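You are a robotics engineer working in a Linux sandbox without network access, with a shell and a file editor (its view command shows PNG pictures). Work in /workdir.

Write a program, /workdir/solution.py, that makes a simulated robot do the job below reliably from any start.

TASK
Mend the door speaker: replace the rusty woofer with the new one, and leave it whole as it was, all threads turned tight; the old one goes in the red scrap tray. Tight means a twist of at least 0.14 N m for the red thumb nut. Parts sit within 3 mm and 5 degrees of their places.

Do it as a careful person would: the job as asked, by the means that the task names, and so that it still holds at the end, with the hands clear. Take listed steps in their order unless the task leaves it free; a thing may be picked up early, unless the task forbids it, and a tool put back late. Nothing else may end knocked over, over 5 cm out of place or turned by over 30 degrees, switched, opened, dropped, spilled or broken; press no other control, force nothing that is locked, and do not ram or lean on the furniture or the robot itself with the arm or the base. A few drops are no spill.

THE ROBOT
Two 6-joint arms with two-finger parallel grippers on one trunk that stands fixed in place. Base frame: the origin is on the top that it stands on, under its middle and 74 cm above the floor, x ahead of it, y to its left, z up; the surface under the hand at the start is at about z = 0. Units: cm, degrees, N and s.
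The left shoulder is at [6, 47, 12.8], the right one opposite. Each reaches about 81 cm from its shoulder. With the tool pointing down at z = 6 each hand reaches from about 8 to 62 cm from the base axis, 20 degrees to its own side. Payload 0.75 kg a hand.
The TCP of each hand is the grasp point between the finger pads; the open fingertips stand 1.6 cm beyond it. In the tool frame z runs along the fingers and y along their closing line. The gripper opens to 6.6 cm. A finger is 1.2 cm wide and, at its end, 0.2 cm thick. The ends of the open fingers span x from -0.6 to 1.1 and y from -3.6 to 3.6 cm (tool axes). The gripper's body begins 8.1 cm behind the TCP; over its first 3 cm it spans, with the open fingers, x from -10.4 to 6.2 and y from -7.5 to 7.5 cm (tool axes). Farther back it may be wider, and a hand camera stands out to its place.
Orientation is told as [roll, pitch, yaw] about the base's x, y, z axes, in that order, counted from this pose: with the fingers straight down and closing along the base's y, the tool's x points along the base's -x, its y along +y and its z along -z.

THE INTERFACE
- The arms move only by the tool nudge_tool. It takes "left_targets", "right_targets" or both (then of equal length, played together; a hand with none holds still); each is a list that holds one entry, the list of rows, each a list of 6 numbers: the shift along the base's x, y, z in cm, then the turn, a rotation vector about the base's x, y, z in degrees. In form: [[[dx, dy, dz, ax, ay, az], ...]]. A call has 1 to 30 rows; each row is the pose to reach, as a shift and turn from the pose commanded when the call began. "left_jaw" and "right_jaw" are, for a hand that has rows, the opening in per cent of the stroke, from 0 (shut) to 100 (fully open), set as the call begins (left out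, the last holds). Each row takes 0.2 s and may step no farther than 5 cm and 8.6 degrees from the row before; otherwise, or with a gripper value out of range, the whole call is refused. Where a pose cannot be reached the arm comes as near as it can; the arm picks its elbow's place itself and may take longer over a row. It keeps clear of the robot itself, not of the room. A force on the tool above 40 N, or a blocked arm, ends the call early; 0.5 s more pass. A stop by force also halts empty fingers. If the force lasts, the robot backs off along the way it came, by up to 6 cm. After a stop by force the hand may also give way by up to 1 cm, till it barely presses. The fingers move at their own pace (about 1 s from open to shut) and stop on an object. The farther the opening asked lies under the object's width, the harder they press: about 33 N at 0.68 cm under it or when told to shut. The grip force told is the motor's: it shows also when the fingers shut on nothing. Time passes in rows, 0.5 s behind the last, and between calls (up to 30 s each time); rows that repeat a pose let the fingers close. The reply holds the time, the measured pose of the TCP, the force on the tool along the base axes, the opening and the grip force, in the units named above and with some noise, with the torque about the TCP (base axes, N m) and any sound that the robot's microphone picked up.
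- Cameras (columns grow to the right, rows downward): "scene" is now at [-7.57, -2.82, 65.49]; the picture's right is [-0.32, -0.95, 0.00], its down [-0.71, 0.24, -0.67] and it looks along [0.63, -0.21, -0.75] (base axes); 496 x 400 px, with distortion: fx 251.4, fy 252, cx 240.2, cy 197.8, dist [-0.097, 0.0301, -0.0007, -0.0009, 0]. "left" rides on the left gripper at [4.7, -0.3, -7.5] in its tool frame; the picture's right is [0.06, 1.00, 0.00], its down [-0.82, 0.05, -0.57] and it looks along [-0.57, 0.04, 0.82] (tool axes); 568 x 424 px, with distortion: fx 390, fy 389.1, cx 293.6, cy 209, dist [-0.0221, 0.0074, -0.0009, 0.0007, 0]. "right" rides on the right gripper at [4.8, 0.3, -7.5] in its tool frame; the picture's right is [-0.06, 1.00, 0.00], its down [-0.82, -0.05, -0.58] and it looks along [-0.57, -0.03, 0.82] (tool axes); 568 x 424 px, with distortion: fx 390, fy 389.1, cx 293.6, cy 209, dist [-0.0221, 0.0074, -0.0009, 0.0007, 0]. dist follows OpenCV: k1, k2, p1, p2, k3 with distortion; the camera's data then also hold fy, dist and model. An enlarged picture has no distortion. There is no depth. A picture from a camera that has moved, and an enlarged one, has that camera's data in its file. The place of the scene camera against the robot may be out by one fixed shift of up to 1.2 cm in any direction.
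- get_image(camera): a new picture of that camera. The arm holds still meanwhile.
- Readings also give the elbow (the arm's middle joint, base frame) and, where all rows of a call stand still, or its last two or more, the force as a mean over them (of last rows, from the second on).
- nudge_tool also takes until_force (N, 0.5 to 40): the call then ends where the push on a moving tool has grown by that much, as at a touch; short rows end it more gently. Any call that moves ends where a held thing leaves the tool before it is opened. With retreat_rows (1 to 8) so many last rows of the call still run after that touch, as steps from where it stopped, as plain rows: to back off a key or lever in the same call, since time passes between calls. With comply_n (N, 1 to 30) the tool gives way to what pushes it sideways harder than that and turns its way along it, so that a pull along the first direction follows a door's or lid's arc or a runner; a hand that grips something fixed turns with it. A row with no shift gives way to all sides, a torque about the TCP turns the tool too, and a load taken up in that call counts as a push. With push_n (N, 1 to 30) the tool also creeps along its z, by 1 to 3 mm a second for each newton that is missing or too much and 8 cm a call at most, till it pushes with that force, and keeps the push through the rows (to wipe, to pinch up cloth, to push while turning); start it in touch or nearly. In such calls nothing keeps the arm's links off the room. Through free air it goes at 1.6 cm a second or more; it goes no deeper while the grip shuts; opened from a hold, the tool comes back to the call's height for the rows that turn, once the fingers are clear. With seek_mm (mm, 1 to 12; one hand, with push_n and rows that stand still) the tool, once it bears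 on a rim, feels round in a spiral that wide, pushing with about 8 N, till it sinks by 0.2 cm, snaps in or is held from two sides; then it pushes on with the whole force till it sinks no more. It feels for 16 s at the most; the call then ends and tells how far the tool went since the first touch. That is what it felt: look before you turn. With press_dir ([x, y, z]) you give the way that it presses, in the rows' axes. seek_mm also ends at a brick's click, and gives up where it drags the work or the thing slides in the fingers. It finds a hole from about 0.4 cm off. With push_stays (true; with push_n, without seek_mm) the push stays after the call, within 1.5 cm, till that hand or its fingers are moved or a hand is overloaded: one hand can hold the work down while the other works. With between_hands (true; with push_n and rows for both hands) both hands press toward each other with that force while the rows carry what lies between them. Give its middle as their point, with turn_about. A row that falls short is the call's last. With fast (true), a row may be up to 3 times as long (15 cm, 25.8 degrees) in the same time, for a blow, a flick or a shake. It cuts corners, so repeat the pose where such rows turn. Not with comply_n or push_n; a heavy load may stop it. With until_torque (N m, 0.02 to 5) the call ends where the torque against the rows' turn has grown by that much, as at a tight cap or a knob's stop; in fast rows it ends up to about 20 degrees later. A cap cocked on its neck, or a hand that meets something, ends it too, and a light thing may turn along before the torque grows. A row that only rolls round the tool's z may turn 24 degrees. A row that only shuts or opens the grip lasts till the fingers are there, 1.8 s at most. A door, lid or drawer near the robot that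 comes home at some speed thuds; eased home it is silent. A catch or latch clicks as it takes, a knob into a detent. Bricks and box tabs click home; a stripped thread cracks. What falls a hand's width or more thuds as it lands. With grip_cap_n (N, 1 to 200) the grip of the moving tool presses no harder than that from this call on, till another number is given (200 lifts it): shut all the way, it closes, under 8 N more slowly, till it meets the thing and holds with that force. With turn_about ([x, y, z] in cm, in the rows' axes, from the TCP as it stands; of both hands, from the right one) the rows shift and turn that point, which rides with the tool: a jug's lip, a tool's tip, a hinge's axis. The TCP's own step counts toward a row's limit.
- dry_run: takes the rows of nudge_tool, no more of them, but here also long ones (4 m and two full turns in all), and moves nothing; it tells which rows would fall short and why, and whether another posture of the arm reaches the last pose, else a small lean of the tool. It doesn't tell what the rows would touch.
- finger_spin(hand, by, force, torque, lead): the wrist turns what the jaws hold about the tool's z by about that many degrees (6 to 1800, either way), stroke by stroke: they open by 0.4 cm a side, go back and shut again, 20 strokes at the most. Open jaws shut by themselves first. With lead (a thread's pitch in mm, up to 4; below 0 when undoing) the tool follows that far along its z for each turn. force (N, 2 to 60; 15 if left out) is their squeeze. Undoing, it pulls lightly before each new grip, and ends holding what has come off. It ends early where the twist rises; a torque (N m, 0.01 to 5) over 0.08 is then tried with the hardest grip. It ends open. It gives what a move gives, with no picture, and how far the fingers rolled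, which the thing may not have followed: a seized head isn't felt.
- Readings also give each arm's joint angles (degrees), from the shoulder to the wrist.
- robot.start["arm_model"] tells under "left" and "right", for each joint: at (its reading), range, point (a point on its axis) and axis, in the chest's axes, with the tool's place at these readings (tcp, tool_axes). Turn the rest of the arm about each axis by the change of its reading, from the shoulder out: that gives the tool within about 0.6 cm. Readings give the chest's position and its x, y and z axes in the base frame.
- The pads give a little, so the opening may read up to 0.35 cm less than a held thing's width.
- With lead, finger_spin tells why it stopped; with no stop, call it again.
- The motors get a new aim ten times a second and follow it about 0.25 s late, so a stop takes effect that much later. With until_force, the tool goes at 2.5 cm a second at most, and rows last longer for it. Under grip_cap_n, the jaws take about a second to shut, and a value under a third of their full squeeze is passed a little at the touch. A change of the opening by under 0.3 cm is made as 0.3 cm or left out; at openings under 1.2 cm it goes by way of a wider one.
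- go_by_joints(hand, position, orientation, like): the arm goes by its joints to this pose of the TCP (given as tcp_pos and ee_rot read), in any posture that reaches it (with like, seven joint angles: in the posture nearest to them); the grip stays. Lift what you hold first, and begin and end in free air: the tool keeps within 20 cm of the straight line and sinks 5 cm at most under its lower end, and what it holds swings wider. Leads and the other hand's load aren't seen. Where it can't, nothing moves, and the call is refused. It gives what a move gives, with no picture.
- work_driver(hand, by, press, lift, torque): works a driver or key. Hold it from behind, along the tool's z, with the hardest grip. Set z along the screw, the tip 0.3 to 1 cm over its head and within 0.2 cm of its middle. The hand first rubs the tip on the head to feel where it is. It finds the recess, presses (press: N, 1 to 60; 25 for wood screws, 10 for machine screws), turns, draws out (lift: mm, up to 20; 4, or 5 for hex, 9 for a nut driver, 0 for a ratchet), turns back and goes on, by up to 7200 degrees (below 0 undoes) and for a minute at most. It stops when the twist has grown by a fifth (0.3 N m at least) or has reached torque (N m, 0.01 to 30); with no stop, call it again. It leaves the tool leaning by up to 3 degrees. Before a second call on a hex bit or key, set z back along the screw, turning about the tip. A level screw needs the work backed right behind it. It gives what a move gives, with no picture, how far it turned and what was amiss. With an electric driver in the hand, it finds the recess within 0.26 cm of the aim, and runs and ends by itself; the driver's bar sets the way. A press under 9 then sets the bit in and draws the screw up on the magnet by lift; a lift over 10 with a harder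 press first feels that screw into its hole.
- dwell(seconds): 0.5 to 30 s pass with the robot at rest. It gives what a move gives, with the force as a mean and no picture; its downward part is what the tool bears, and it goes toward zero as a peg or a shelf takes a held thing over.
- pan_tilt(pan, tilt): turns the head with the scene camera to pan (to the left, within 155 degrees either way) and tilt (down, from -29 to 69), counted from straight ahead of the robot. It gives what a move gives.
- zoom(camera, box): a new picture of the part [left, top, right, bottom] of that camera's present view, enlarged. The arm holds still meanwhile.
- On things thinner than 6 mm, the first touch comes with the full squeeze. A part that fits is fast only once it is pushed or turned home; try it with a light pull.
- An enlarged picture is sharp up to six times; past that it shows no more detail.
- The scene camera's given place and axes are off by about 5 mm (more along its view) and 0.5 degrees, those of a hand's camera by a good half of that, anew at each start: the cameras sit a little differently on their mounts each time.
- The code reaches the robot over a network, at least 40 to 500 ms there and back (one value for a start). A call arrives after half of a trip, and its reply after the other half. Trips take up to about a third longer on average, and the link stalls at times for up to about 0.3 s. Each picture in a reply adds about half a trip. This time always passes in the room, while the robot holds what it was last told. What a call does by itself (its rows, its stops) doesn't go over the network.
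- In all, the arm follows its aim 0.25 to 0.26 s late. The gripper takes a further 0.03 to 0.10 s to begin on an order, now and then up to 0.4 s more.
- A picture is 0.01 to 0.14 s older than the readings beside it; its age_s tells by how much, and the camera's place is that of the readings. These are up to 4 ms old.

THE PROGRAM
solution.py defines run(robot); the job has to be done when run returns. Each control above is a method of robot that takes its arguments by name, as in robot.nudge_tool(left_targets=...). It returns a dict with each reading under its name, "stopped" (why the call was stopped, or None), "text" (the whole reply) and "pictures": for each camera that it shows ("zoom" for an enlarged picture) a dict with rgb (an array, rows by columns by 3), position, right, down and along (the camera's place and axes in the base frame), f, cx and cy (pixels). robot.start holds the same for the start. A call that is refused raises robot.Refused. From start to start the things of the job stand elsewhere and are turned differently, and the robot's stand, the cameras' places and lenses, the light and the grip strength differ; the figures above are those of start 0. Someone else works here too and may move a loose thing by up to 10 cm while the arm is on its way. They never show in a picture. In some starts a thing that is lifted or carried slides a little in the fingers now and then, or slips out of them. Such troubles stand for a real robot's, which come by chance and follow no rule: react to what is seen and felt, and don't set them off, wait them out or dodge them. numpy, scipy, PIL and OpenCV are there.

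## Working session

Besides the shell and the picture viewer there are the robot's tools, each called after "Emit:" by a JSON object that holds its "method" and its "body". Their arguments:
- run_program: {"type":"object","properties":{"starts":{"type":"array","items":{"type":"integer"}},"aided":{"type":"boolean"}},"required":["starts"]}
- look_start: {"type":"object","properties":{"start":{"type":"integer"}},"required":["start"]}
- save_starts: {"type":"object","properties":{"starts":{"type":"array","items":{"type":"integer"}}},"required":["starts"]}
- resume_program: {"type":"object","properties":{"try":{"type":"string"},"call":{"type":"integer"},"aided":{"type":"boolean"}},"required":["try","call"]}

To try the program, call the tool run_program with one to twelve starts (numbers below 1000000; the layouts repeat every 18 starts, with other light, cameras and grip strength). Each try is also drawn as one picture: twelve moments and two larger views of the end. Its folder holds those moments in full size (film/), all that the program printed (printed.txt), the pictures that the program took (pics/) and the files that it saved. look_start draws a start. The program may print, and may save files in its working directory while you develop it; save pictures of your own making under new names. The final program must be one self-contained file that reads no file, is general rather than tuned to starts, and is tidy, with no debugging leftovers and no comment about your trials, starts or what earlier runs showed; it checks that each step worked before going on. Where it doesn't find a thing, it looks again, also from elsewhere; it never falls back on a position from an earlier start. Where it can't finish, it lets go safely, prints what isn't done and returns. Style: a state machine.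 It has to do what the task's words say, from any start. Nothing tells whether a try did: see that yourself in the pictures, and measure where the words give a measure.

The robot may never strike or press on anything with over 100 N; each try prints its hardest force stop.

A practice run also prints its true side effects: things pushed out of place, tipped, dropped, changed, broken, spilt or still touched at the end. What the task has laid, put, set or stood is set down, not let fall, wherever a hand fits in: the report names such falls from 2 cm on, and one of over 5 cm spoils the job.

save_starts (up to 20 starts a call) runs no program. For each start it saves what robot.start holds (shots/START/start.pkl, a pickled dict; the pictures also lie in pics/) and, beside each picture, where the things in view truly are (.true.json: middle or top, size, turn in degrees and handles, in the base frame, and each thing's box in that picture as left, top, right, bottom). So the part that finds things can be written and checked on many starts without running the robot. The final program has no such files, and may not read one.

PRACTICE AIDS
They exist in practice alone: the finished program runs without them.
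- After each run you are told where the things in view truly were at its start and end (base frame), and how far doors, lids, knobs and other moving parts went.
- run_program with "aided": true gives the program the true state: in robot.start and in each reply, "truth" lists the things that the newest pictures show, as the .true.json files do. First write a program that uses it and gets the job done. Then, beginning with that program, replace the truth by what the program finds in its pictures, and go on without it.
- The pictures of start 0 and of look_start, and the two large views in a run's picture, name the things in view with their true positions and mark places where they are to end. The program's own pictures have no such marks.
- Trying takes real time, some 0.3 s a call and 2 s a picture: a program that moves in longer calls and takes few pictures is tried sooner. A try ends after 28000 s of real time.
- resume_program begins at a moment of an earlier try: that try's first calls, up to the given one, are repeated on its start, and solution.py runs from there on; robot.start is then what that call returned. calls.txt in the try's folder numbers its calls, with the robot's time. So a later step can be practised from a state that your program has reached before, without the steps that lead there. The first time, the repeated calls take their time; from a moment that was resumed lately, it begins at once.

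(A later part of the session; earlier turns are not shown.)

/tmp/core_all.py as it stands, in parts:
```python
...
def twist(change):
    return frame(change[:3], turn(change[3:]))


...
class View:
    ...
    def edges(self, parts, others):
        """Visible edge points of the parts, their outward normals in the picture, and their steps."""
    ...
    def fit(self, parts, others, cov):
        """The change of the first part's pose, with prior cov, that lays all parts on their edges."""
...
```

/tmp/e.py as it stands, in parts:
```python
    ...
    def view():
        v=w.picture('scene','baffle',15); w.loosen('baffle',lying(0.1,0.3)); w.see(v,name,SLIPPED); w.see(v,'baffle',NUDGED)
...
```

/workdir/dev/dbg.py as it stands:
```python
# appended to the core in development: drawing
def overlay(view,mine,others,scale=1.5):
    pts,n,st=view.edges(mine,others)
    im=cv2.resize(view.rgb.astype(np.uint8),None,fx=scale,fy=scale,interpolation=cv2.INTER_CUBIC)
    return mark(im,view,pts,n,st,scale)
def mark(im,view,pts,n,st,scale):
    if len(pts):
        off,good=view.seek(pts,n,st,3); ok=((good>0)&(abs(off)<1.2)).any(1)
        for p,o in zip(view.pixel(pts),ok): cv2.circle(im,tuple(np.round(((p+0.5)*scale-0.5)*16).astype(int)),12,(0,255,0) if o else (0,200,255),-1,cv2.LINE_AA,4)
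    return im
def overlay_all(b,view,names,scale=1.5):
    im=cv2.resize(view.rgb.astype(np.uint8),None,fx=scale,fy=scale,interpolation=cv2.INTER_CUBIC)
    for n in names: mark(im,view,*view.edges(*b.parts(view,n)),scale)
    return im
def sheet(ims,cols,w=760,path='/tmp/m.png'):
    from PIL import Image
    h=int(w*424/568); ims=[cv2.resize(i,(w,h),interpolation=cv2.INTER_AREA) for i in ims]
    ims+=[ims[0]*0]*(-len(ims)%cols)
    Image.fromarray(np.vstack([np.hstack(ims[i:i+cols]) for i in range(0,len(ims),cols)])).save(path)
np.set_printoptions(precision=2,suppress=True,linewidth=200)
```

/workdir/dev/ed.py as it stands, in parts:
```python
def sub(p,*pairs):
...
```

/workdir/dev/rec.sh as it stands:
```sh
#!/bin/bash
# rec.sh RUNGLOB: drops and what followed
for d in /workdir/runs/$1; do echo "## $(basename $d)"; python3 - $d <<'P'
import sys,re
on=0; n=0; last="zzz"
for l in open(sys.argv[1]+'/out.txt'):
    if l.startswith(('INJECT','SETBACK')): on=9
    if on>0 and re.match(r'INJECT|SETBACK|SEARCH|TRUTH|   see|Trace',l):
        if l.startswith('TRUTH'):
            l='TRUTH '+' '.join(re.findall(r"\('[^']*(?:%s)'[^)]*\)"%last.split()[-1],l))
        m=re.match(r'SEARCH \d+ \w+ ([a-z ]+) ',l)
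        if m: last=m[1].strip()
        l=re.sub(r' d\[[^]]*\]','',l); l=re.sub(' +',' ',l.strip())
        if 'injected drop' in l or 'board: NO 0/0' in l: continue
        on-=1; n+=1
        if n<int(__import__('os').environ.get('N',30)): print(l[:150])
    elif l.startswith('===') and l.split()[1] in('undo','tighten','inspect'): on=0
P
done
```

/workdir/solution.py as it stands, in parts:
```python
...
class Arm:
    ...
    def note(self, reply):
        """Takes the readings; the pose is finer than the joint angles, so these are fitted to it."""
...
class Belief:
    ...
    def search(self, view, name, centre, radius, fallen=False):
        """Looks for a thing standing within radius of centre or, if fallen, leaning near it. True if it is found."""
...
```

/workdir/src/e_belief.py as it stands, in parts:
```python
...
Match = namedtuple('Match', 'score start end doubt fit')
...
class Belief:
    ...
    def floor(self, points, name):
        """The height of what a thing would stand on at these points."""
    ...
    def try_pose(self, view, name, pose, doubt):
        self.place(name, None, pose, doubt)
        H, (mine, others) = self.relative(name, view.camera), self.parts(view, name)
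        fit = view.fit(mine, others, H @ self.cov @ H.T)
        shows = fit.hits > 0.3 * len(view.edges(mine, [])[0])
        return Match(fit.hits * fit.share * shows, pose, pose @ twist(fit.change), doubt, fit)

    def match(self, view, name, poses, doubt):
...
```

```bash
cd /workdir; cat src/d_arm.py; cat dev/build.py; cat dev/s5.py dev/s6.py dev/x8.py
```

```text
# ---------------------------------------------------------------- arms

class Trouble(Exception):
    """A step cannot be done."""


class Arm:
    """One arm: its readings, its joint model with the estimated offsets, and its moves.

    Goals are true poses of the tool. A joint sags under gravity and starts to move only when its
    command has crossed its friction band, so the command is tracked and led by that much.
    """
    JOINTS = [0, 1, 3, 4, 5, 6]
    SAG = np.array([0, 1.7, 0.75, 0.8, 0.8, 0])         # per cm that a degree lowers the TCP
    BAND = np.array([0.13, 0.08, 0.4, 0.11, 0.2, 0.18])
    ROOM = 5                                            # for the elbow outside the shoulder; a wall is near
    STRETCHED = 24                                      # the elbow's angle under which straight moves fail
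    BENT = np.array([-360, -360, 50, -360, -360, -360])  # keeps the search on the elbow's right side
    DRAG = np.array([0, 1.3, 0, 0, 0, 0])               # more band, likewise per cm

    def __init__(self, robot, side):
        self.robot, self.side = robot, side
        self.hand = side + ' hand'
        model = robot.start['arm_model'][side]
        self.zero, self.limits, self.points, self.axes = (
            np.array(model[key])[self.JOINTS] for key in ('at', 'range', 'point', 'axis'))
        self.limits[2, 0] = self.STRETCHED
        self.tip = frame(model['tcp'], Rotation.from_matrix(np.transpose(model['tool_axes'])).as_matrix())
        self.chest = frame(robot.start['chest position'], np.transpose(robot.start['chest axes']))
        self.shoulder = put(self.chest, self.points[1])
        self.offsets, self.play, self.travel, self.read = np.zeros(6), np.eye(4), 0.0, None
        self.heard = ''
        self.note(robot.start)
        self.rebase()

    def chain(self, q):
        """The tool's pose at these joint angles, and what a degree of each joint does to it."""
        T, screws = self.chest, []
        for point, axis, angle in zip(self.points, self.axes, q - self.zero):
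            screws.append((put(T, point), T[:3, :3] @ axis))
            R = turn(axis * angle)
            T = T @ frame(point - R @ point, R)
        T = T @ self.tip
        points, axes = np.transpose(screws, (1, 0, 2))
        return T, np.vstack([np.radians(np.cross(axes, T[:3, 3] - points)).T, axes.T])

    def note(self, reply):
        """Takes the readings; the pose is finer than the joint angles, so these are fitted to it."""
        side = self.side
        R = Rotation.from_euler('xyz', reply[side + '_ee_rot'], degrees=True).as_matrix()
        self.q = np.array(reply[side + '_joint angles'])[self.JOINTS]
        self.elbow = np.array(reply[side + '_elbow'])
        self.width = reply[side + '_grip_width']
        self.squeeze = reply[side + '_finger_force']
        self.force = np.array(reply[side + '_wrist_force'])
        self.torque = np.dot(reply[side + '_wrist_torque'], R[:, 2])
        read = frame(reply[side + '_tcp_pos'], R) @ DOWN
        T, J = self.chain(self.q)
        self.q += solve(J.T @ J + 1e-4 * np.eye(6), J.T @ gap(read, T))
        if self.read is not None:
            moved = gap(read, self.read)
            self.travel += norm(moved[:3]) + norm(moved[3:]) / 4
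        self.read = read

    def slack(self, q):
        """Each joint's sag and half the width of its friction band."""
        lever, heavy = -self.chain(q)[1][2], self.squeeze > 10 and 5 < self.width < 6
        return lever * (self.SAG + 0.45 * heavy), self.BAND + self.DRAG * np.abs(lever)

    def relaxed(self):
        """The command that leaves every joint in the middle of its friction band."""
        return self.chain(self.q - self.slack(self.q)[0])[0]

    def rebase(self):
        """Starts the track of the command afresh, where the robot has set it by itself."""
        self.command, self.vague, self.heading = self.relaxed(), np.ones(6), np.zeros(6)

    def tool(self):
        return self.chain(self.q + self.offsets)[0] @ self.play

    def solve_for(self, goal, q):
        """The joint angles nearest to q that give this pose, or None."""
        for _ in range(40):
            T, J = self.chain(q)
            miss = gap(goal, T)
            if norm(miss) < 1e-3:
                return q
            step = solve(J.T @ J + 1e-4 * np.eye(6), J.T @ miss)
            q = q + step / max(1, np.abs(step).max() / 25)
        return None

    def joints_for(self, goal, margin=2):
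        """The joint readings that put the tool at the goal, or None if it is out of reach."""
        q = self.solve_for(goal @ inv(self.play), np.maximum(self.q + self.offsets, self.BENT))
        if q is None:
            return None
        q = (q - self.offsets + 180) % 360 - 180
        swing, lift = (turn(self.axes[i] * (q[i] - self.zero[i])) for i in (0, 1))
        elbow_out = (swing @ lift @ (self.points[2] - self.points[1]))[1] * np.sign(self.shoulder[1])
        allowed = (q > self.limits[:, 0] + margin) & (q < self.limits[:, 1] - margin)
        return q if allowed.all() and elbow_out < self.ROOM else None

    def within_reach(self, goal, margin=2, most=8):
        """The goal, moved towards the middle of the arm's reach by as little as is needed."""
        outward = (goal[:3, 3] - self.shoulder) * (1, 1, 0)
        step = unit(outward) * np.sign(35 - norm(outward))
        moved = (frame(k * step) @ goal for k in range(most + 1))
        return next((pose for pose in moved if self.joints_for(pose, margin) is not None), goal)

    def change_for(self, goal):
        q = self.joints_for(goal)
        if q is None:
            raise Trouble(f'the {self.side} arm cannot reach {goal[:3, 3].round(1)}')
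        return q - self.q

    def follow(self, poses, jaw=None, **options):
        """Commands these poses one after the other; False if a stop that was asked for ends them."""
        options[self.side + '_targets'] = [[gap(T, self.command).tolist() for T in poses]]
        if jaw is not None:
            options[self.side + '_jaw'] = float(np.clip(jaw / 0.066, 0, 100))
        reply = self.robot.nudge_tool(**options)
        self.note(reply)
        self.command, stopped = poses[-1], reply['stopped']
        self.heard += reply.get('heard') or ''
        if stopped or 'push_n' in options:
            self.rebase()
        if stopped and not any(key.startswith('until') for key in options):
            raise Trouble(stopped)
        if norm(gap(self.command, self.read)[:3]) > 6:
            self.rebase()
            raise Trouble(f'the {self.side} arm does not follow')
        return not stopped

    def drive(self, change, speed=12.0, rest=1, **options):
        """Changes the joints by so much, with the TCP on a straight line."""
        first, goal = self.q, self.q + change
        start = self.chain(first)[0][:3, 3]
        way = self.chain(goal)[0][:3, 3] - start
        swing = max(norm(self.chain(q)[1][3:] @ change) for q in (first, goal))
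        n = int(np.ceil(max(7.5 * norm(way) / speed, swing / 4.2, np.abs(change).max() / 5, 1)))
        sag, band = self.slack(first)
        lead = self.solve_for(self.command, first) - first + sag
        bias, lead = (lead - self.heading * band).clip(-0.4, 0.4), lead.clip(-band, band)
        passed, heading, poses = first, np.zeros(6), []
        for t in np.arange(1, n + 1) / n:
            t = t * t * (3 - 2 * t)
            between = first + t * change
            q = self.solve_for(frame(start + t * way, self.chain(between)[0][:3, :3]), between)
            q = between if q is None else q
            moved, (sag, band) = np.abs(q - passed) > 0.03, self.slack(q)
            heading, passed = np.where(moved, np.sign(q - passed), heading), np.where(moved, q, passed)
            lead = np.where(heading, heading * band + bias * (heading == self.heading), lead)
            poses.append(self.chain(q + lead - sag)[0])
        poses += poses[-1:] * rest
        for i in range(0, len(poses), 30):
            self.follow(poses[i:i + 30], **options)
        self.heading = np.where(heading, heading, self.heading)
        self.vague += 0.04 ** 2
        spread, aim = self.vague + 0.25 ** 2, goal + lead - sag
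        gain = (heading * change > 0.4) * self.vague / spread
        error = (self.q + heading * band - sag - aim).clip(-2 * np.sqrt(spread), 2 * np.sqrt(spread))
        self.command, self.vague = self.chain(aim + gain * error)[0], self.vague * (1 - gain)

    def move(self, goal, **options):
        self.drive(self.change_for(goal), **options)

    def fold(self, goal):
        """Goes to an upright pose by the joints, the only way out of a stretched elbow."""
        like = np.insert(self.q + self.change_for(goal), 2, 0).tolist()
        self.note(self.robot.go_by_joints(hand=self.side, position=goal[:3, 3].tolist(), orientation=[0, 0, 0], like=like))
        self.rebase()

    def sink(self, depth):
        """Lowers the tool by the shoulder alone, so that it does not stray sideways."""
        self.drive(np.eye(6)[1] * -depth / self.chain(self.q)[1][2, 1], speed=1.5)

    def swung(self, goal, height):
        """The pose so high over the goal from which the tool sinks onto it."""
        q = self.q + self.change_for(goal) + self.offsets
        return self.chain(q + np.eye(6)[1] * height / self.chain(q)[1][2, 1])[0] @ self.play

    def settle(self, goal, within=0.05, tries=8):
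        """Creeps onto the goal. Shoulder and elbow stick most, so small errors are left to the wrist."""
        weights = np.array([20, 20, 6, 1, 1, 1])
        for _ in range(tries):
            miss = gap(goal, self.tool())
            if norm(miss[:3] * weights[:3]) < 20 * within and norm(miss[3:]) < 0.8:
                return
            J, free = self.chain(self.q + self.offsets)[1], np.ones(6)
            change = solve(J, miss)
            for joint, least in ((1, 0.45), (2, 0.22)):
                if abs(change[joint]) < least:
                    free[joint] = 0
                    change = np.linalg.lstsq(J * free * weights[:, None], miss * weights, rcond=None)[0]
            self.drive(0.9 * change, speed=5)

    def roll(self, angle, rise=0.0, **options):
        """Turns the last joint alone, clockwise for a positive angle, while the tool rises by so much."""
        n, start, self.heading = int(np.ceil(abs(angle) / 23.6)), self.relaxed(), np.zeros(6)
        poses = [raised(start @ flat(0, 0, 0, t * angle), t * rise) for t in np.r_[np.linspace(0, 1, n + 1), 1]]
        return self.follow(poses, **options)

    def relax(self):
        self.heading = np.zeros(6)
        self.follow([self.relaxed()])

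    def press(self, force, rows, **options):
        self.follow([self.command] * rows, push_n=force, press_dir=[0, 0, -1], **options)

    def ease(self):
        """Takes the push off again after a press."""
        self.press(1, 8)

    def jaws(self, opening, **options):
        self.follow([self.command] * 2, jaw=opening, **options)
        return self.width
#!/usr/bin/env python3
# build.py [experiment.py [snapshot glob]] -> solution.py
import sys,glob,base64,zlib
s=''.join(open(f).read() for f in sorted(glob.glob('/workdir/src/*.py')))
if len(sys.argv)>1:
    snap=''
    if len(sys.argv)>2:
        f=sorted(glob.glob('/workdir/runs/'+sys.argv[2]))[0]; print(f); snap=base64.b64encode(zlib.compress(open(f,'rb').read())).decode()
    s+=open('/workdir/dev/dbg.py').read()+open('/workdir/dev/wrap.py').read()+f'SNAP={snap!r}\n'+open(sys.argv[1]).read()
compile(s,'s','exec'); open('/workdir/solution.py','w').write(s)
# offline test of the search after drops: s5.py RUNGLOB
import sys,re,time; sys.path.insert(0,'/workdir/dev')
from s3 import *
def cases(g):
    for d in sorted(glob.glob('/workdir/runs/'+g)):
        seen=set(); armed=False
        for l in open(d+'/out.txt'):
            if 'injected drop' in l or l.startswith('SETBACK') and 'left the tool' in l: armed=True
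            if l.startswith('=== recover') and armed: sn=int(l.split()[3])
            m=re.match(r'SEARCH (\d+) scene ([a-z ]+) ',l)
            if m and armed: armed=False; yield d,sn,int(m[1]),m[2].strip()
def load(d,sn,n,name):
    job=job_from(f'{d}/snap/{sn:03d}_recover.pkl'); w=job.world; v=views(d.split('/')[-1])[n]
    if w.parent[name]: w.hand_over(name,None,SLIPPED)
    for h,a in w.arms.items(): a.q,a.read,a.width=v['arms'][h]; a.elbow=a.shoulder+(-8,0,30)
    return job,w,v,vw(v)
if __name__=='__main__':
  ims=[]
  for d,sn,n,name in cases(sys.argv[1]):
    job,w,v,view=load(d,sn,n,name); t0=time.time()
    ok=w.search(view,name,w.where(name),12,True); T=w.pose(name); c=w.corners(name); c=(c.max(0)+c.min(0))/2
    V=views(d.split('/')[-1]); tr=[a for k in sorted(V) if k>=n for a in V[k]['truth'] or [] if a['name'].endswith(name)][:1]
    H=w.relative(name,view.camera); f=view.fit(*w.parts(view,name),H@w.cov@H.T)
    print(d[-7:],n,name,ok,f'{f.hits}/{f.seen}',c.round(1),round(yaw_of(T)),round(tilt_of(T)),'|',[(a['centre'],a['yaw'],a['tilt']) for a in tr],round(time.time()-t0),flush=True)
    if tr and (tr[0]['tilt']>2 or not ok): ims.append(overlay(view,*w.parts(view,name),1))
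  sheet(ims,3,480)
import re,sys,numpy as np
for f in sys.argv[1:]:
    n=0
    for l in open(f):
        m=re.search(r'(True|False) (\d+)/(\d+) \[(.*?)\] (-?\d+) (\d+) \| \[\(\[(.*?)\], (.*?), (\d+)',l)
        if not m: print('?',l[:150]); continue
        n+=1; e=np.array(m[4].split(),float)-np.array(m[7].split(','),float); dy=(int(m[5])-float(m[8])+90)%180-90
        if m[1]=='False' or abs(e).max()>1.6 or abs(dy)>4 or abs(int(m[6])-int(m[9]))>3: print(l.strip()[:170])
    print(n)
_g=Handling.gained
def gained(s,*a):
    g=_g(s,*a); P('GAINED',round(g,2)); return g
Handling.gained=gained
def rel(job,name,tag=''):
    p=job.pose(name)[:2,3]; tr=job.robot.truth or []
    t=sorted([a for a in tr if 'centre' in a and (a['name'].endswith(name) or 'nut' in name and 'nut' in a['name'])],key=lambda a:norm(a['centre'][:2]-p))[:1]+[a for a in tr if a['name']=='speaker baffle']
    P('REL',tag,name,gap(inv(job.seat_of(name))@job.pose(name),np.eye(4)),[(a['centre'],a['yaw'],a.get('tilt')) for a in t])
_o=Handling.tap
def tap_(s,name,tip):
    ok=_o(s,name,tip); rel(s,name,f'tap {ok}'); return ok
Handling.tap=tap_
_d=Handling.draw_tight
def dt(s,nut,f):
    rel(s,nut,f'bear {f:.2f}'); ok=_d(s,nut,f); rel(s,nut,f'tight {ok}'); return ok
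Handling.draw_tight=dt
_l=Belief.label_upright
def lu(s,v):
    ok=_l(s,v); P('LABEL',ok); return ok
Belief.label_upright=lu
def experiment(job,state): states(job,state)
```

```bash
cd /workdir; cp -r src src_034; cat dev/ed.py; python3 - <<'E'
import sys; sys.path.insert(0,'/workdir/dev')
from ed import sub
sub('e',"""        shows = fit.hits > 0.3 * len(view.edges(mine, [])[0])
        return Match(fit.hits * fit.share * shows, pose, pose @ twist(fit.change), doubt, fit)
""","""        end = pose @ twist(fit.change)
        shows = fit.hits > 0.3 * len(view.edges(mine, [])[0])
        sunk = end[2, 3] < self.floor(end[None, :3, 3], name)[0] - 1.8
        return Match(fit.hits * fit.share * (shows and not sunk), pose, end, doubt, fit)
""")
E
grep -n "sunk" src/e_belief.py; (python3 dev/s5.py '034*' > /tmp/s5_034.txt 2>&1; python3 dev/s6.py /tmp/s5_034.txt)
```

```text
def sub(p,*pairs):
    p='/workdir/src/'+[f for f in sorted(__import__('os').listdir('/workdir/src')) if f.startswith(p)][0]; s=open(p).read()
    for a,b in zip(pairs[::2],pairs[1::2]):
        if '…' in a:
            x,y=a.split('…'); i=s.index(x); j=s.index(y,i+len(x)); s=s[:i]+b+s[j:]
        else:
            assert s.count(a)==1,(p,a,s.count(a)); s=s.replace(a,b)
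    open(p,'w').write(s)
226:        sunk = end[2, 3] < self.floor(end[None, :3, 3], name)[0] - 1.8
227:        return Match(fit.hits * fit.share * (shows and not sunk), pose, end, doubt, fit)
start59 572 cover True 241/379 [ 22.6 -13.7   9.8] -91 0 | [([0.9, -17.5, 3.8], -81.0, 180)] 13
start70 321 new woofer False 41/324 [18.7 -3.2 12. ] 127 1 | [([18.2, -3.2, 3.1], 126.0, 7)] 14
27
```

```bash
cd /workdir; N=14 dev/rec.sh '034_start62*'; N=14 dev/rec.sh '034_start71*' | cut -c1-200; N=14 dev/rec.sh '034_start64*' | cut -c1-200
```

```text
## 034_start62
INJECT scrap rusty woofer at [ 37.52 -31.98 5.59] call 267
SEARCH 276 scene rusty woofer True [ 35.56 -30.64 4.8 8.02 6.27 -87.14]
TRUTH ('new woofer', [15.1, 1.8, 2.4], 90.0, 0) ('rusty woofer', [37.5, -32.3, 5.2], -89.0, 9)
see 281 right rusty woofer: NO 69/237 70/237 -> [ 35.56 -30.64 4.8 8.02 6.27 -87.14]
SETBACK scrap Lost('the rusty woofer is not where it was') call 281
SEARCH 287 scene rusty woofer True [ 37.98 -32.42 1.86 6.59 6.72 -90.34]
TRUTH ('new woofer', [15.1, 1.8, 2.4], 90.0, 0) ('rusty woofer', [37.5, -32.3, 5.2], -89.0, 9)
see 292 right rusty woofer: ok 208/267 103/262 -> [ 37.52 -31.81 2.48 7.11 7.46 -89.26]
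see 295 right rusty woofer: ok 184/244 185/244 -> [ 37.53 -31.83 2.5 7.12 7.4 -89.3 ]
see 303 right rusty woofer: ok 180/212 180/212 -> right hand [ 0.04 -0.03 4.49 0.05 0.09 89.76]
see 307 right tray: ok 32/39 33/40 -> [ 38.16 -34.36 0.53 0. 0. -179.96]
see 307 right rusty woofer: ok 163/211 164/210 -> right hand [ 0.04 -0.03 4.49 0.04 0.09 89.75]
see 309 right rusty woofer: ok 150/211 172/214 -> right hand [ 0.03 -0.02 4.52 0.93 0.55 89.8 ]
## 034_start71
INJECT park_cover cover at [ 8.57 -20.02 7.49] call 86
SEARCH 96 scene cover True [ 7.44 -19.76 0.1 0.05 0.11 88.12]
TRUTH ('splash cover', [7.5, -19.8, 3.8], 88.0, 0)
SETBACK close Lost('the cover is not where it was') call 463
SEARCH 470 scene cover True [ 0.01 -16.18 0.07 0.03 0.06 88.99]
TRUTH ('splash cover', [-0.1, -16.2, 3.8], 88.0, 0)
see 475 right cover: ok 89/108 89/108 -> [ 0.27 -16.37 -0.09 -0.5 0.67 88.87]
see 477 right cover: ok 85/120 83/119 -> [ 0.28 -16.36 -0.09 -0.38 0.55 88.85]
see 482 right cover: ok 47/64 47/64 -> right hand [-0.08 -0.02 8. -0. -0.25 0.23]
INJECT close cover at [ 0.74 -16.41 1.66] call 483
SEARCH 494 scene cover True [ 0.07 -16.54 -0.49 -2.93 2.7 83.78]
TRUTH ('splash cover', [-0.2, -16.1, 3.8], 84.0, 0)
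see 499 right cover: ok 85/104 85/104 -> [ 0.19 -16.29 -0.12 -0.52 0.74 84.03]
## 034_start64
INJECT park_cover cover at [ 33.34 -14.91 10.15] call 93
SEARCH 100 scene cover True [ 32.62 -14.72 5.16 0.13 -4.06 -92.5 ]
TRUTH ('splash cover', [32.2, -14.7, 8.7], -93.0, 3)
see 103 right cover: ok 98/127 99/127 -> [ 32.75 -14.67 4.96 0.26 -3.3 -92.12]
see 105 right cover: ok 97/123 97/123 -> [ 32.76 -14.65 4.96 0.37 -3.25 -92.12]
see 111 right cover: ok 40/61 40/61 -> right hand [ -0.07 -0.06 7.76 0.4 0.75 -179.73]
see 117 right cover: ok 48/61 49/62 -> right hand [ -0.08 -0.06 7.77 0.45 0.76 -179.83]
see 124 right cover: ok 102/126 102/126 -> [ 14.03 -20.92 -0.01 -0.11 0.11 -91.35]
SEARCH 129 scene tray False
INJECT scrap rusty woofer at [ 33.74 -15.41 6.25] call 283
SEARCH 291 scene rusty woofer True [ 33.42 -15.48 4.62 -0.55 -0.07 -89.63]
TRUTH ('new woofer', [14.9, 0.6, 2.4], 89.0, 0) ('rusty woofer', [33.3, -15.7, 6.7], -90.0, 0)
see 296 right rusty woofer: ok 233/257 -> [ 33.64 -15.46 4.3 -0.01 0.01 -89.41]
```

```bash
cd /workdir; grep -h "^SETBACK" runs/029_*/out.txt runs/03[0-4]_*/out.txt | sed -e 's/call [0-9]*//' -e 's/[-0-9.]\+/N/g' | cut -c1-150 | sort | uniq -c | sort -rn | head -40; echo; grep -l "^SETBACK.*force" runs/029_*/out.txt runs/03[0-4]_*/out.txt | while read f; do echo $f $(grep -c "^SETBACK.*force" $f) $(grep -c mended $(dirname $f)/printed.txt); done
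```

```text
     28 SETBACK scrap Trouble('injected drop') 
     26 SETBACK seat Trouble('injected drop') 
     25 SETBACK park_cover Trouble('injected drop') 
     18 SETBACK close Trouble('injected drop') 
     13 SETBACK close Lost('the cover is not where it was') 
     12 SETBACK start_nut Lost('the right nut is not where it was') 
     11 SETBACK fetch Lost('the new woofer is not where it was') 
      9 SETBACK recover Trouble('stopped in row N (right hand): the arm was blocked (upper arm on something outside); the commanded pose is now the measured o
      9 SETBACK fetch Trouble('injected drop') 
      6 SETBACK scrap Lost('the rusty woofer is not where it was') 
      5 SETBACK uncover Lost('the baffle is not where it was') 
      5 SETBACK recover Trouble('the right arm cannot reach [N  N N]') 
      5 SETBACK close Trouble('stopped in row N (right hand): the force on the tool passed its limit at N N (the readings are from after the stop); the comman
      4 SETBACK seat Lost('the new woofer is not where it was') 
      4 SETBACK park_cover Trouble('stopped in row N (right hand): the held thing left the tool; the commanded pose is now the measured one') 
      4 SETBACK park_cover Trouble('stopped in row N (right hand): the arm was blocked (upper arm on something outside); the commanded pose is now the measure
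      4 SETBACK park_cover Lost('the cover is not where it was') 
      3 SETBACK scrap Trouble('stopped in row N (right hand): the held thing left the tool; the commanded pose is now the measured one') 
      2 SETBACK seat Trouble('stopped in row N (right hand): the held thing left the tool; the commanded pose is now the measured one') 
      2 SETBACK recover Lost('the cover is not where it was') 
      2 SETBACK fetch Trouble('stopped in row N (left hand): the held thing left the tool; the commanded pose is now the measured one') 
      2 SETBACK close Trouble('the cover does not snap home') 
      2 SETBACK close Trouble('stopped in row N (right hand): the held thing left the tool; the commanded pose is now the measured one') 
      1 SETBACK uncover Lost('the cover is not where it was') 
      1 SETBACK seat Trouble('the new woofer does not go down on the baffle') 
      1 SETBACK recover Trouble('the right arm does not follow') 
      1 SETBACK recover Trouble('the left arm does not follow') 
      1 SETBACK recover Trouble('stopped in row N (right hand): the held thing left the tool; the commanded pose is now the measured one') 
      1 SETBACK close Trouble('the cover does not go onto its seat') 

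runs/034_start59/out.txt 5 0
```

```bash
cd /workdir; python3 - <<'E'
import sys; sys.path.insert(0,'/workdir/dev')
from ed import sub
sub('g',"""                setbacks[state] += 1
""","""                setbacks[state] += 3 if 'force' in str(trouble) else 1      # knocks are not worth repeating
""")
sub('d',"""        self.note(self.robot.go_by_joints(hand=self.side, position=goal[:3, 3].tolist(), orientation=[0, 0, 0], like=like))
""","""        position = goal[:3, 3].tolist()
        self.note(self.robot.go_by_joints(hand=self.side, position=position, orientation=[0, 0, 0], like=like))
""")
E
python3 dev/build.py; awk 'length>120{print FILENAME":"FNR": "length}' solution.py; wc solution.py
python3 - <<'E'
import ast,re,collections
s=open('/workdir/solution.py').read(); t=ast.parse(s)
words=collections.Counter(re.findall(r'[A-Za-z_]\w*',s))
defs=set()
for n in ast.walk(t):
    if isinstance(n,(ast.FunctionDef,ast.ClassDef)): defs.add(n.name)
    if isinstance(n,ast.Name) and isinstance(n.ctx,ast.Store): defs.add(n.id)
    if isinstance(n,ast.Attribute) and isinstance(n.ctx,ast.Store): defs.add(n.attr)
    if isinstance(n,ast.alias): defs.add((n.asname or n.name).split('.')[-1])
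print('once:',[d for d in defs if words[d]<2])
for f in ast.walk(t):
    if isinstance(f,ast.FunctionDef):
        st={n.id for n in ast.walk(f) if isinstance(n,ast.Name) and isinstance(n.ctx,ast.Store)}|{a.arg for a in f.args.args}
        ld={n.id for n in ast.walk(f) if isinstance(n,ast.Name) and isinstance(n.ctx,ast.Load)}
        if st-ld-{'_','self'}: print(f.name,st-ld-{'_','self'})
print([l.strip() for l in s.splitlines() if re.search(r'\b(truth|open\(|trial|run \d|start \d|debug|TODO)',l)])
print([l.strip() for l in s.splitlines() if 'print(' in l])
E
grep -n "#" solution.py | grep -v "# ----" | cut -c1-170
```

```text
 1530  8751 72580 solution.py
once: ['run']
parts {'into'}
[]
["print('Not done:', ', '.join(step for step, done in steps.items() if not done) or 'the last check')", "print(f'Setback in {state}: {trouble}')", "return print('The speaker is mended.')"]
91:# How the tone changes on crossing an edge outwards: weights on the steps in
92:# brightness and in redness, and on their sizes where the sign is unknown.
140:STUD = 6.8                # from the baffle's middle
143:LIP = 0.65                # the rim on the baffle that the cover goes over
146:THREAD = 0.5              # how far a nut climbs before it is free
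149:FINGERTIP = 1.6           # beyond the TCP
381:    SAG = np.array([0, 1.7, 0.75, 0.8, 0.8, 0])         # per cm that a degree lowers the TCP
383:    ROOM = 5                                            # for the elbow outside the shoulder; a wall is near
384:    STRETCHED = 24                                      # the elbow's angle under which straight moves fail
385:    BENT = np.array([-360, -360, 50, -360, -360, -360])  # keeps the search on the elbow's right side
386:    DRAG = np.array([0, 1.3, 0, 0, 0, 0])               # more band, likewise per cm
607:    ENOUGH = 0.55            # share of a thing's edge points that must lie on edges
623:    # The filter
692:    # Looking
858:TIGHT = 0.24              # N m, well over the 0.14 asked for, as the reading is rough
859:WRIST = 165               # the last joint's swing to either side
1338:        right.heard += 'pop'                # it is seen to be off, even if that went unheard
1521:                setbacks[state] += 3 if 'force' in str(trouble) else 1      # knocks are not worth repeating
```

Emit:
{"method": "run_program", "body": {"starts": [1000,1001,1002,1003,1004,1005,1006,1007,1008,1009,1010,1011], "aided": false}}

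```text
start 1000: the program ran to its end; ended at 787 s after 518 calls; force stops 0; side effects: none; picture: runs/035_start1000/film.png
truly, at the start (base frame, cm): new woofer middle [39.4, 12.3, 3.6], turned 81.0 degrees; grey splash cover middle [33.8, -14.8, 8.1], turned -90.0 degrees; scrap top [37.8, -39.1, 1.6], turned -90.0 degrees; speaker baffle middle [33.8, -14.8, 3.5], turned -90.0 degrees; red scrap tray middle [37.8, -39.1, 2.6], turned -90.0 degrees; green work board middle [35.8, -14.8, 0.6], turned -90.0 degrees; green work shorts middle [33.2, 33.1, 3.4], its own corners (two of the hem, then the upper outer ends) [[32.2, 28.5, 0.1], [45.1, 29.4, 0.1], [45.0, 39.9, 0.5], [30.2, 42.4, 0.2]], the middle of its top edge [40.8, 35.1, 0.1], 18% lying open; speaker leaflet middle [62.3, -9.7, 13.3], turned -88.0 degrees
truly, at the end (base frame, cm): new woofer middle [33.3, -15.1, 6.7], turned -90.0 degrees; grey splash cover middle [33.4, -15.1, 8.1], turned -90.0 degrees; rusty woofer middle [37.8, -39.2, 4.0], turned -90.0 degrees; scrap top [37.8, -39.1, 1.6], turned -90.0 degrees; green work shorts middle [33.2, 33.1, 3.4], its own corners (two of the hem, then the upper outer ends) [[32.2, 28.5, 0.1], [45.1, 29.4, 0.1], [45.0, 39.9, 0.5], [30.2, 42.4, 0.2]], the middle of its top edge [40.8, 35.1, 0.1], 18% lying open; red scrap tray middle [37.8, -39.1, 2.6], turned -90.0 degrees; speaker baffle middle [33.4, -15.1, 3.5], turned -90.0 degrees; green work board middle [35.8, -14.8, 0.6], turned -90.0 degrees
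The speaker is mended.

start 1001: the program ran to its end; ended at 866 s after 519 calls; force stops 0; side effects: none; picture: runs/035_start1001/film.png
truly, at the start (base frame, cm): new woofer middle [35.4, 10.4, 3.6], turned -63.0 degrees; grey splash cover middle [33.8, -14.8, 8.1], turned -90.0 degrees; scrap top [37.8, -39.1, 1.6], turned -90.0 degrees; red scrap tray middle [37.8, -39.1, 2.6], turned -90.0 degrees; green work shorts middle [33.2, 33.1, 3.4], its own corners (two of the hem, then the upper outer ends) [[32.2, 28.5, 0.1], [45.1, 29.4, 0.1], [45.0, 39.8, 0.5], [30.2, 42.4, 0.2]], the middle of its top edge [40.8, 35.1, 0.1], 18% lying open; speaker baffle middle [33.8, -14.8, 3.5], turned -90.0 degrees; green work board middle [35.8, -14.8, 0.6], turned -90.0 degrees; speaker leaflet middle [62.6, -16.6, 13.3], turned -89.0 degrees
truly, at the end (base frame, cm): new woofer middle [33.4, -15.0, 6.7], turned -89.0 degrees; grey splash cover middle [33.4, -15.0, 8.1], turned -90.0 degrees; rusty woofer middle [38.1, -39.3, 4.0], turned -90.0 degrees; scrap top [37.8, -39.1, 1.6], turned -90.0 degrees; green work shorts middle [33.2, 33.1, 3.4], its own corners (two of the hem, then the upper outer ends) [[32.2, 28.5, 0.1], [45.1, 29.4, 0.1], [45.0, 39.8, 0.5], [30.2, 42.4, 0.2]], the middle of its top edge [40.8, 35.1, 0.1], 18% lying open; red scrap tray middle [37.8, -39.1, 2.6], turned -90.0 degrees; speaker baffle middle [33.4, -15.0, 3.5], turned -90.0 degrees; green work board middle [35.8, -14.8, 0.6], turned -90.0 degrees
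The speaker is mended.

start 1002: the program ran to its end; ended at 861 s after 545 calls; force stops 0; side effects: none; picture: runs/035_start1002/film.png
truly, at the start (base frame, cm): new woofer middle [33.4, 6.0, 3.6], turned 26.0 degrees; grey splash cover middle [28.8, -14.8, 8.1], turned -90.0 degrees; scrap top [32.8, -39.1, 1.6], turned -90.0 degrees; red scrap tray middle [32.8, -39.1, 2.6], turned -90.0 degrees; green work shorts middle [28.2, 33.1, 3.4], its own corners (two of the hem, then the upper outer ends) [[27.2, 28.5, 0.1], [40.1, 29.4, 0.1], [40.0, 39.9, 0.5], [25.2, 42.4, 0.2]], the middle of its top edge [35.8, 35.1, 0.1], 18% lying open; speaker baffle middle [28.8, -14.8, 3.5], turned -90.0 degrees; green work board middle [30.8, -14.8, 0.6], turned -90.0 degrees; speaker leaflet middle [56.8, -14.9, 13.3], turned -90.0 degrees
truly, at the end (base frame, cm): new woofer middle [28.1, -15.2, 6.7], turned -90.0 degrees; grey splash cover middle [28.1, -15.2, 8.1], turned -90.0 degrees; rusty woofer middle [32.9, -39.1, 4.0], turned -90.0 degrees; scrap top [32.8, -39.1, 1.6], turned -90.0 degrees; green work shorts middle [28.2, 33.1, 3.4], its own corners (two of the hem, then the upper outer ends) [[27.2, 28.5, 0.1], [40.1, 29.4, 0.1], [40.0, 39.9, 0.5], [25.2, 42.4, 0.2]], the middle of its top edge [35.8, 35.1, 0.1], 18% lying open; red scrap tray middle [32.8, -39.1, 2.6], turned -90.0 degrees; speaker baffle middle [28.1, -15.2, 3.5], turned -90.0 degrees; green work board middle [30.8, -14.8, 0.6], turned -90.0 degrees; speaker leaflet middle [56.8, -14.9, 13.3], turned -90.0 degrees
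The speaker is mended.

start 1003: the program ran to its end; ended at 988 s after 486 calls; force stops 0; side effects: none; picture: runs/035_start1003/film.png
truly, at the start (base frame, cm): new woofer middle [37.7, 13.9, 3.6], turned -150.0 degrees; grey splash cover middle [33.8, -9.8, 8.1], turned -90.0 degrees; scrap top [37.8, -34.1, 1.6], turned -90.0 degrees; red scrap tray middle [37.8, -34.1, 2.6], turned -90.0 degrees; speaker baffle middle [33.8, -9.8, 3.5], turned -90.0 degrees; green work board middle [35.8, -9.8, 0.6], turned -90.0 degrees; speaker leaflet middle [62.4, -13.2, 13.3], turned -91.0 degrees; green work shorts middle [33.2, 38.1, 3.4], its own corners (two of the hem, then the upper outer ends) [[32.2, 33.5, 0.1], [45.1, 34.4, 0.1], [45.0, 44.8, 0.5], [30.2, 47.4, 0.2]], the middle of its top edge [40.8, 40.1, 0.1], 18% lying open
truly, at the end (base frame, cm): new woofer middle [33.6, -10.2, 6.7], turned -91.0 degrees; red thumb nut middle [33.5, -17.0, 5.8], turned -11.0 degrees; red thumb nut middle [27.6, -4.7, 5.6], turned -64.0 degrees; grey splash cover middle [13.4, -17.9, 3.8], turned -91.0 degrees; rusty woofer middle [37.9, -34.2, 4.0], turned -91.0 degrees; scrap top [37.8, -34.1, 1.6], turned -90.0 degrees; green work shorts middle [33.2, 38.1, 3.4], its own corners (two of the hem, then the upper outer ends) [[32.2, 33.5, 0.1], [45.1, 34.4, 0.1], [45.0, 44.8, 0.5], [30.2, 47.4, 0.2]], the middle of its top edge [40.8, 40.1, 0.1], 18% lying open; red scrap tray middle [37.8, -34.1, 2.6], turned -90.0 degrees; speaker baffle middle [33.6, -10.2, 3.5], turned -91.0 degrees; green work board middle [35.8, -9.8, 0.6], turned -90.0 degrees
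Setback in fetch: stopped in row 5 (left hand): the held thing left the tool; the commanded pose is now the measured one
Setback in start_nut: the right nut is not where it was
Setback in start_nut: the right nut is not where it was
Setback in start_nut: the left nut is not where it was
Setback in start_nut: the left nut is not where it was
Setback in start_nut: the left nut is not where it was
Setback in start_nut: the left nut is not where it was
Setback in start_nut: the left nut is not where it was
Not done: left nut tight, cover back on

start 1004: the program ran to its end; ended at 858 s after 525 calls; force stops 0; side effects: none; picture: runs/035_start1004/film.png
truly, at the start (base frame, cm): new woofer middle [36.2, 12.5, 3.6], turned -171.0 degrees; grey splash cover middle [28.8, -14.8, 8.1], turned -90.0 degrees; scrap top [32.8, -39.1, 1.6], turned -90.0 degrees; red scrap tray middle [32.8, -39.1, 2.6], turned -90.0 degrees; green work shorts middle [28.2, 33.1, 3.4], its own corners (two of the hem, then the upper outer ends) [[27.2, 28.5, 0.1], [40.1, 29.4, 0.1], [40.0, 39.9, 0.5], [25.2, 42.4, 0.2]], the middle of its top edge [35.8, 35.1, 0.1], 18% lying open; speaker baffle middle [28.8, -14.8, 3.5], turned -90.0 degrees; green work board middle [30.8, -14.8, 0.6], turned -90.0 degrees; speaker leaflet middle [56.9, -10.3, 13.3], turned -91.0 degrees
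truly, at the end (base frame, cm): new woofer middle [28.4, -15.1, 6.7], turned -90.0 degrees; grey splash cover middle [28.4, -15.1, 8.1], turned -90.0 degrees; rusty woofer middle [33.1, -39.1, 4.0], turned -90.0 degrees; scrap top [32.8, -39.1, 1.6], turned -90.0 degrees; green work shorts middle [28.2, 33.1, 3.4], its own corners (two of the hem, then the upper outer ends) [[27.2, 28.5, 0.1], [40.1, 29.4, 0.1], [40.0, 39.9, 0.5], [25.2, 42.4, 0.2]], the middle of its top edge [35.8, 35.1, 0.1], 18% lying open; red scrap tray middle [32.8, -39.1, 2.6], turned -90.0 degrees; speaker baffle middle [28.4, -15.1, 3.5], turned -90.0 degrees; green work board middle [30.8, -14.8, 0.6], turned -90.0 degrees
Setback in fetch: the new woofer is not where it was
The speaker is mended.

start 1005: the program ran to its end; ended at 974 s after 520 calls; force stops 0; side effects: none; picture: runs/035_start1005/film.png
truly, at the start (base frame, cm): new woofer middle [35.6, 6.3, 3.6], turned -150.0 degrees; grey splash cover middle [28.8, -14.8, 8.1], turned -90.0 degrees; scrap top [32.8, -39.1, 1.6], turned -90.0 degrees; red scrap tray middle [32.8, -39.1, 2.6], turned -90.0 degrees; green work shorts middle [28.2, 33.1, 3.4], its own corners (two of the hem, then the upper outer ends) [[27.2, 28.5, 0.1], [40.1, 29.4, 0.1], [40.0, 39.8, 0.5], [25.2, 42.4, 0.2]], the middle of its top edge [35.8, 35.1, 0.1], 18% lying open; speaker baffle middle [28.8, -14.8, 3.5], turned -90.0 degrees; green work board middle [30.8, -14.8, 0.6], turned -90.0 degrees; speaker leaflet middle [57.4, -14.4, 13.3], turned -88.0 degrees
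truly, at the end (base frame, cm): new woofer middle [28.6, -14.8, 6.7], turned -90.0 degrees; grey splash cover middle [28.6, -14.8, 8.1], turned -90.0 degrees; rusty woofer middle [33.0, -39.3, 4.0], turned -90.0 degrees; scrap top [32.8, -39.1, 1.6], turned -90.0 degrees; green work shorts middle [28.2, 33.1, 3.4], its own corners (two of the hem, then the upper outer ends) [[27.2, 28.5, 0.1], [40.1, 29.4, 0.1], [40.0, 39.8, 0.5], [25.2, 42.4, 0.2]], the middle of its top edge [35.8, 35.1, 0.1], 18% lying open; red scrap tray middle [32.8, -39.1, 2.6], turned -90.0 degrees; speaker baffle middle [28.6, -14.8, 3.5], turned -90.0 degrees; green work board middle [30.8, -14.8, 0.6], turned -90.0 degrees
The speaker is mended.

start 1006: the program ran to its end; ended at 976 s after 561 calls; force stops 0; side effects: none; picture: runs/035_start1006/film.png
truly, at the start (base frame, cm): new woofer middle [31.3, 8.3, 3.6], turned -56.0 degrees; grey splash cover middle [33.8, -14.8, 8.1], turned -90.0 degrees; scrap top [37.8, -39.1, 1.6], turned -90.0 degrees; speaker baffle middle [33.8, -14.8, 3.5], turned -90.0 degrees; green work board middle [35.8, -14.8, 0.6], turned -90.0 degrees; red scrap tray middle [37.8, -39.1, 2.6], turned -90.0 degrees; speaker leaflet middle [62.3, -14.2, 13.3], turned -91.0 degrees; green work shorts middle [33.2, 33.1, 3.4], its own corners (two of the hem, then the upper outer ends) [[32.2, 28.5, 0.1], [45.1, 29.4, 0.1], [45.0, 39.9, 0.5], [30.2, 42.4, 0.2]], the middle of its top edge [40.8, 35.1, 0.1], 18% lying open
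truly, at the end (base frame, cm): new woofer middle [33.4, -15.1, 6.7], turned -91.0 degrees; grey splash cover middle [33.4, -15.1, 8.1], turned -91.0 degrees; rusty woofer middle [37.8, -39.1, 4.0], turned -90.0 degrees; scrap top [37.8, -39.1, 1.6], turned -90.0 degrees; green work shorts middle [33.2, 33.1, 3.4], its own corners (two of the hem, then the upper outer ends) [[32.2, 28.5, 0.1], [45.1, 29.4, 0.1], [45.0, 39.9, 0.5], [30.2, 42.4, 0.2]], the middle of its top edge [40.8, 35.1, 0.1], 18% lying open; red scrap tray middle [37.8, -39.1, 2.6], turned -90.0 degrees; speaker baffle middle [33.4, -15.1, 3.5], turned -91.0 degrees; green work board middle [35.8, -14.8, 0.6], turned -90.0 degrees
The speaker is mended.

start 1007: the program ran to its end; ended at 944 s after 529 calls; force stops 0; side effects: none; picture: runs/035_start1007/film.png
truly, at the start (base frame, cm): new woofer middle [37.2, 8.1, 3.6], turned 116.0 degrees; grey splash cover middle [28.8, -14.8, 8.1], turned -90.0 degrees; scrap top [32.8, -39.1, 1.6], turned -90.0 degrees; green work shorts middle [28.2, 33.1, 3.4], its own corners (two of the hem, then the upper outer ends) [[27.2, 28.5, 0.1], [40.1, 29.4, 0.1], [40.0, 39.9, 0.5], [25.2, 42.4, 0.2]], the middle of its top edge [35.8, 35.1, 0.1], 18% lying open; red scrap tray middle [32.8, -39.1, 2.6], turned -90.0 degrees; speaker baffle middle [28.8, -14.8, 3.5], turned -90.0 degrees; green work board middle [30.8, -14.8, 0.6], turned -90.0 degrees
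truly, at the end (base frame, cm): new woofer middle [28.5, -15.1, 6.7], turned -91.0 degrees; grey splash cover middle [28.6, -15.1, 8.1], turned -91.0 degrees; rusty woofer middle [33.4, -39.5, 4.0], turned -91.0 degrees; scrap top [32.8, -39.1, 1.6], turned -90.0 degrees; green work shorts middle [28.2, 33.1, 3.4], its own corners (two of the hem, then the upper outer ends) [[27.2, 28.5, 0.1], [40.1, 29.4, 0.1], [40.0, 39.9, 0.5], [25.2, 42.4, 0.2]], the middle of its top edge [35.8, 35.1, 0.1], 18% lying open; red scrap tray middle [32.8, -39.1, 2.6], turned -90.0 degrees; speaker baffle middle [28.6, -15.1, 3.5], turned -91.0 degrees; green work board middle [30.8, -14.8, 0.6], turned -90.0 degrees
The speaker is mended.

start 1008: the program ran to its end; ended at 839 s after 521 calls; force stops 0; side effects: none; picture: runs/035_start1008/film.png
truly, at the start (base frame, cm): new woofer middle [35.9, 11.7, 3.6], turned -9.0 degrees; grey splash cover middle [33.8, -14.8, 8.1], turned -90.0 degrees; scrap top [37.8, -39.1, 1.6], turned -90.0 degrees; speaker baffle middle [33.8, -14.8, 3.5], turned -90.0 degrees; red scrap tray middle [37.8, -39.1, 2.6], turned -90.0 degrees; green work board middle [35.8, -14.8, 0.6], turned -90.0 degrees; green work shorts middle [33.2, 33.1, 3.4], its own corners (two of the hem, then the upper outer ends) [[32.2, 28.5, 0.1], [45.1, 29.4, 0.1], [45.0, 39.8, 0.5], [30.2, 42.4, 0.2]], the middle of its top edge [40.8, 35.1, 0.1], 18% lying open; speaker leaflet middle [63.2, -11.2, 13.3], turned -90.0 degrees
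truly, at the end (base frame, cm): grey splash cover middle [33.3, -15.3, 8.1], turned -91.0 degrees; rusty woofer middle [38.1, -39.1, 4.0], turned -90.0 degrees; scrap top [37.8, -39.1, 1.6], turned -90.0 degrees; green work shorts middle [33.2, 33.1, 3.4], its own corners (two of the hem, then the upper outer ends) [[32.2, 28.5, 0.1], [45.1, 29.4, 0.1], [45.0, 39.8, 0.5], [30.2, 42.4, 0.2]], the middle of its top edge [40.8, 35.1, 0.1], 18% lying open; red scrap tray middle [37.8, -39.1, 2.6], turned -90.0 degrees; speaker baffle middle [33.3, -15.3, 3.5], turned -91.0 degrees; green work board middle [35.8, -14.8, 0.6], turned -90.0 degrees
The speaker is mended.

start 1009: the program ran to its end; ended at 866 s after 511 calls; force stops 0; side effects: none; picture: runs/035_start1009/film.png
truly, at the start (base frame, cm): new woofer middle [32.2, 9.3, 3.6], turned -44.0 degrees; grey splash cover middle [28.8, -14.8, 8.1], turned -90.0 degrees; scrap top [32.8, -39.1, 1.6], turned -90.0 degrees; red scrap tray middle [32.8, -39.1, 2.6], turned -90.0 degrees; green work shorts middle [28.2, 33.1, 3.4], its own corners (two of the hem, then the upper outer ends) [[27.2, 28.5, 0.1], [40.1, 29.4, 0.1], [40.0, 39.8, 0.5], [25.2, 42.4, 0.2]], the middle of its top edge [35.8, 35.1, 0.1], 18% lying open; speaker baffle middle [28.8, -14.8, 3.5], turned -90.0 degrees; green work board middle [30.8, -14.8, 0.6], turned -90.0 degrees; speaker leaflet middle [57.2, -8.3, 13.3], turned -89.0 degrees
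truly, at the end (base frame, cm): new woofer middle [28.7, -15.0, 6.7], turned -91.0 degrees; grey splash cover middle [28.7, -15.1, 8.1], turned -91.0 degrees; rusty woofer middle [32.9, -39.2, 4.0], turned -91.0 degrees; scrap top [32.8, -39.1, 1.6], turned -90.0 degrees; green work shorts middle [28.2, 33.1, 3.4], its own corners (two of the hem, then the upper outer ends) [[27.2, 28.5, 0.1], [40.1, 29.4, 0.1], [40.0, 39.8, 0.5], [25.2, 42.4, 0.2]], the middle of its top edge [35.8, 35.1, 0.1], 18% lying open; red scrap tray middle [32.8, -39.1, 2.6], turned -90.0 degrees; speaker baffle middle [28.7, -15.1, 3.5], turned -91.0 degrees; green work board middle [30.8, -14.8, 0.6], turned -90.0 degrees
The speaker is mended.

start 1010: the program ran to its end; ended at 933 s after 505 calls; force stops 0; side effects: none; picture: runs/035_start1010/film.png
truly, at the start (base frame, cm): new woofer middle [37.7, 5.8, 3.6], turned 78.0 degrees; grey splash cover middle [33.8, -14.8, 8.1], turned -90.0 degrees; scrap top [37.8, -39.1, 1.6], turned -90.0 degrees; speaker baffle middle [33.8, -14.8, 3.5], turned -90.0 degrees; red scrap tray middle [37.8, -39.1, 2.6], turned -90.0 degrees; green work board middle [35.8, -14.8, 0.6], turned -90.0 degrees; green work shorts middle [33.2, 33.1, 3.4], its own corners (two of the hem, then the upper outer ends) [[32.2, 28.5, 0.1], [45.1, 29.4, 0.1], [45.0, 39.9, 0.5], [30.2, 42.4, 0.2]], the middle of its top edge [40.8, 35.1, 0.1], 18% lying open; speaker leaflet middle [62.8, -14.5, 13.3], turned -92.0 degrees
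truly, at the end (base frame, cm): new woofer middle [33.8, -14.7, 6.7], turned -90.0 degrees; grey splash cover middle [33.7, -14.8, 8.1], turned -90.0 degrees; rusty woofer middle [38.2, -39.3, 4.0], turned -90.0 degrees; scrap top [37.8, -39.1, 1.6], turned -90.0 degrees; green work shorts middle [33.2, 33.1, 3.4], its own corners (two of the hem, then the upper outer ends) [[32.2, 28.5, 0.1], [45.1, 29.4, 0.1], [45.0, 39.9, 0.5], [30.2, 42.4, 0.2]], the middle of its top edge [40.8, 35.1, 0.1], 18% lying open; red scrap tray middle [37.8, -39.1, 2.6], turned -90.0 degrees; speaker baffle middle [33.7, -14.8, 3.5], turned -90.0 degrees; green work board middle [35.8, -14.8, 0.6], turned -90.0 degrees
The speaker is mended.

start 1011: the program ran to its end; ended at 947 s after 523 calls; force stops 0; side effects: none; picture: runs/035_start1011/film.png
truly, at the start (base frame, cm): new woofer middle [33.6, 11.7, 3.6], turned -26.0 degrees; grey splash cover middle [33.8, -14.8, 8.1], turned -90.0 degrees; scrap top [37.8, -39.1, 1.6], turned -90.0 degrees; red scrap tray middle [37.8, -39.1, 2.6], turned -90.0 degrees; green work shorts middle [33.2, 33.1, 3.4], its own corners (two of the hem, then the upper outer ends) [[32.2, 28.5, 0.1], [45.1, 29.4, 0.1], [45.0, 39.8, 0.5], [30.2, 42.4, 0.2]], the middle of its top edge [40.8, 35.1, 0.1], 18% lying open; speaker baffle middle [33.8, -14.8, 3.5], turned -90.0 degrees; green work board middle [35.8, -14.8, 0.6], turned -90.0 degrees; speaker leaflet middle [62.8, -13.8, 13.3], turned -90.0 degrees
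truly, at the end (base frame, cm): new woofer middle [33.3, -15.2, 6.7], turned -92.0 degrees; grey splash cover middle [33.3, -15.2, 8.1], turned -92.0 degrees; rusty woofer middle [37.9, -39.1, 4.0], turned -91.0 degrees; scrap top [37.8, -39.1, 1.6], turned -90.0 degrees; green work shorts middle [33.2, 33.1, 3.4], its own corners (two of the hem, then the upper outer ends) [[32.2, 28.5, 0.1], [45.1, 29.4, 0.1], [45.0, 39.8, 0.5], [30.2, 42.4, 0.2]], the middle of its top edge [40.8, 35.1, 0.1], 18% lying open; red scrap tray middle [37.8, -39.1, 2.6], turned -90.0 degrees; speaker baffle middle [33.3, -15.2, 3.5], turned -92.0 degrees; green work board middle [35.8, -14.8, 0.6], turned -90.0 degrees
The speaker is mended.
```

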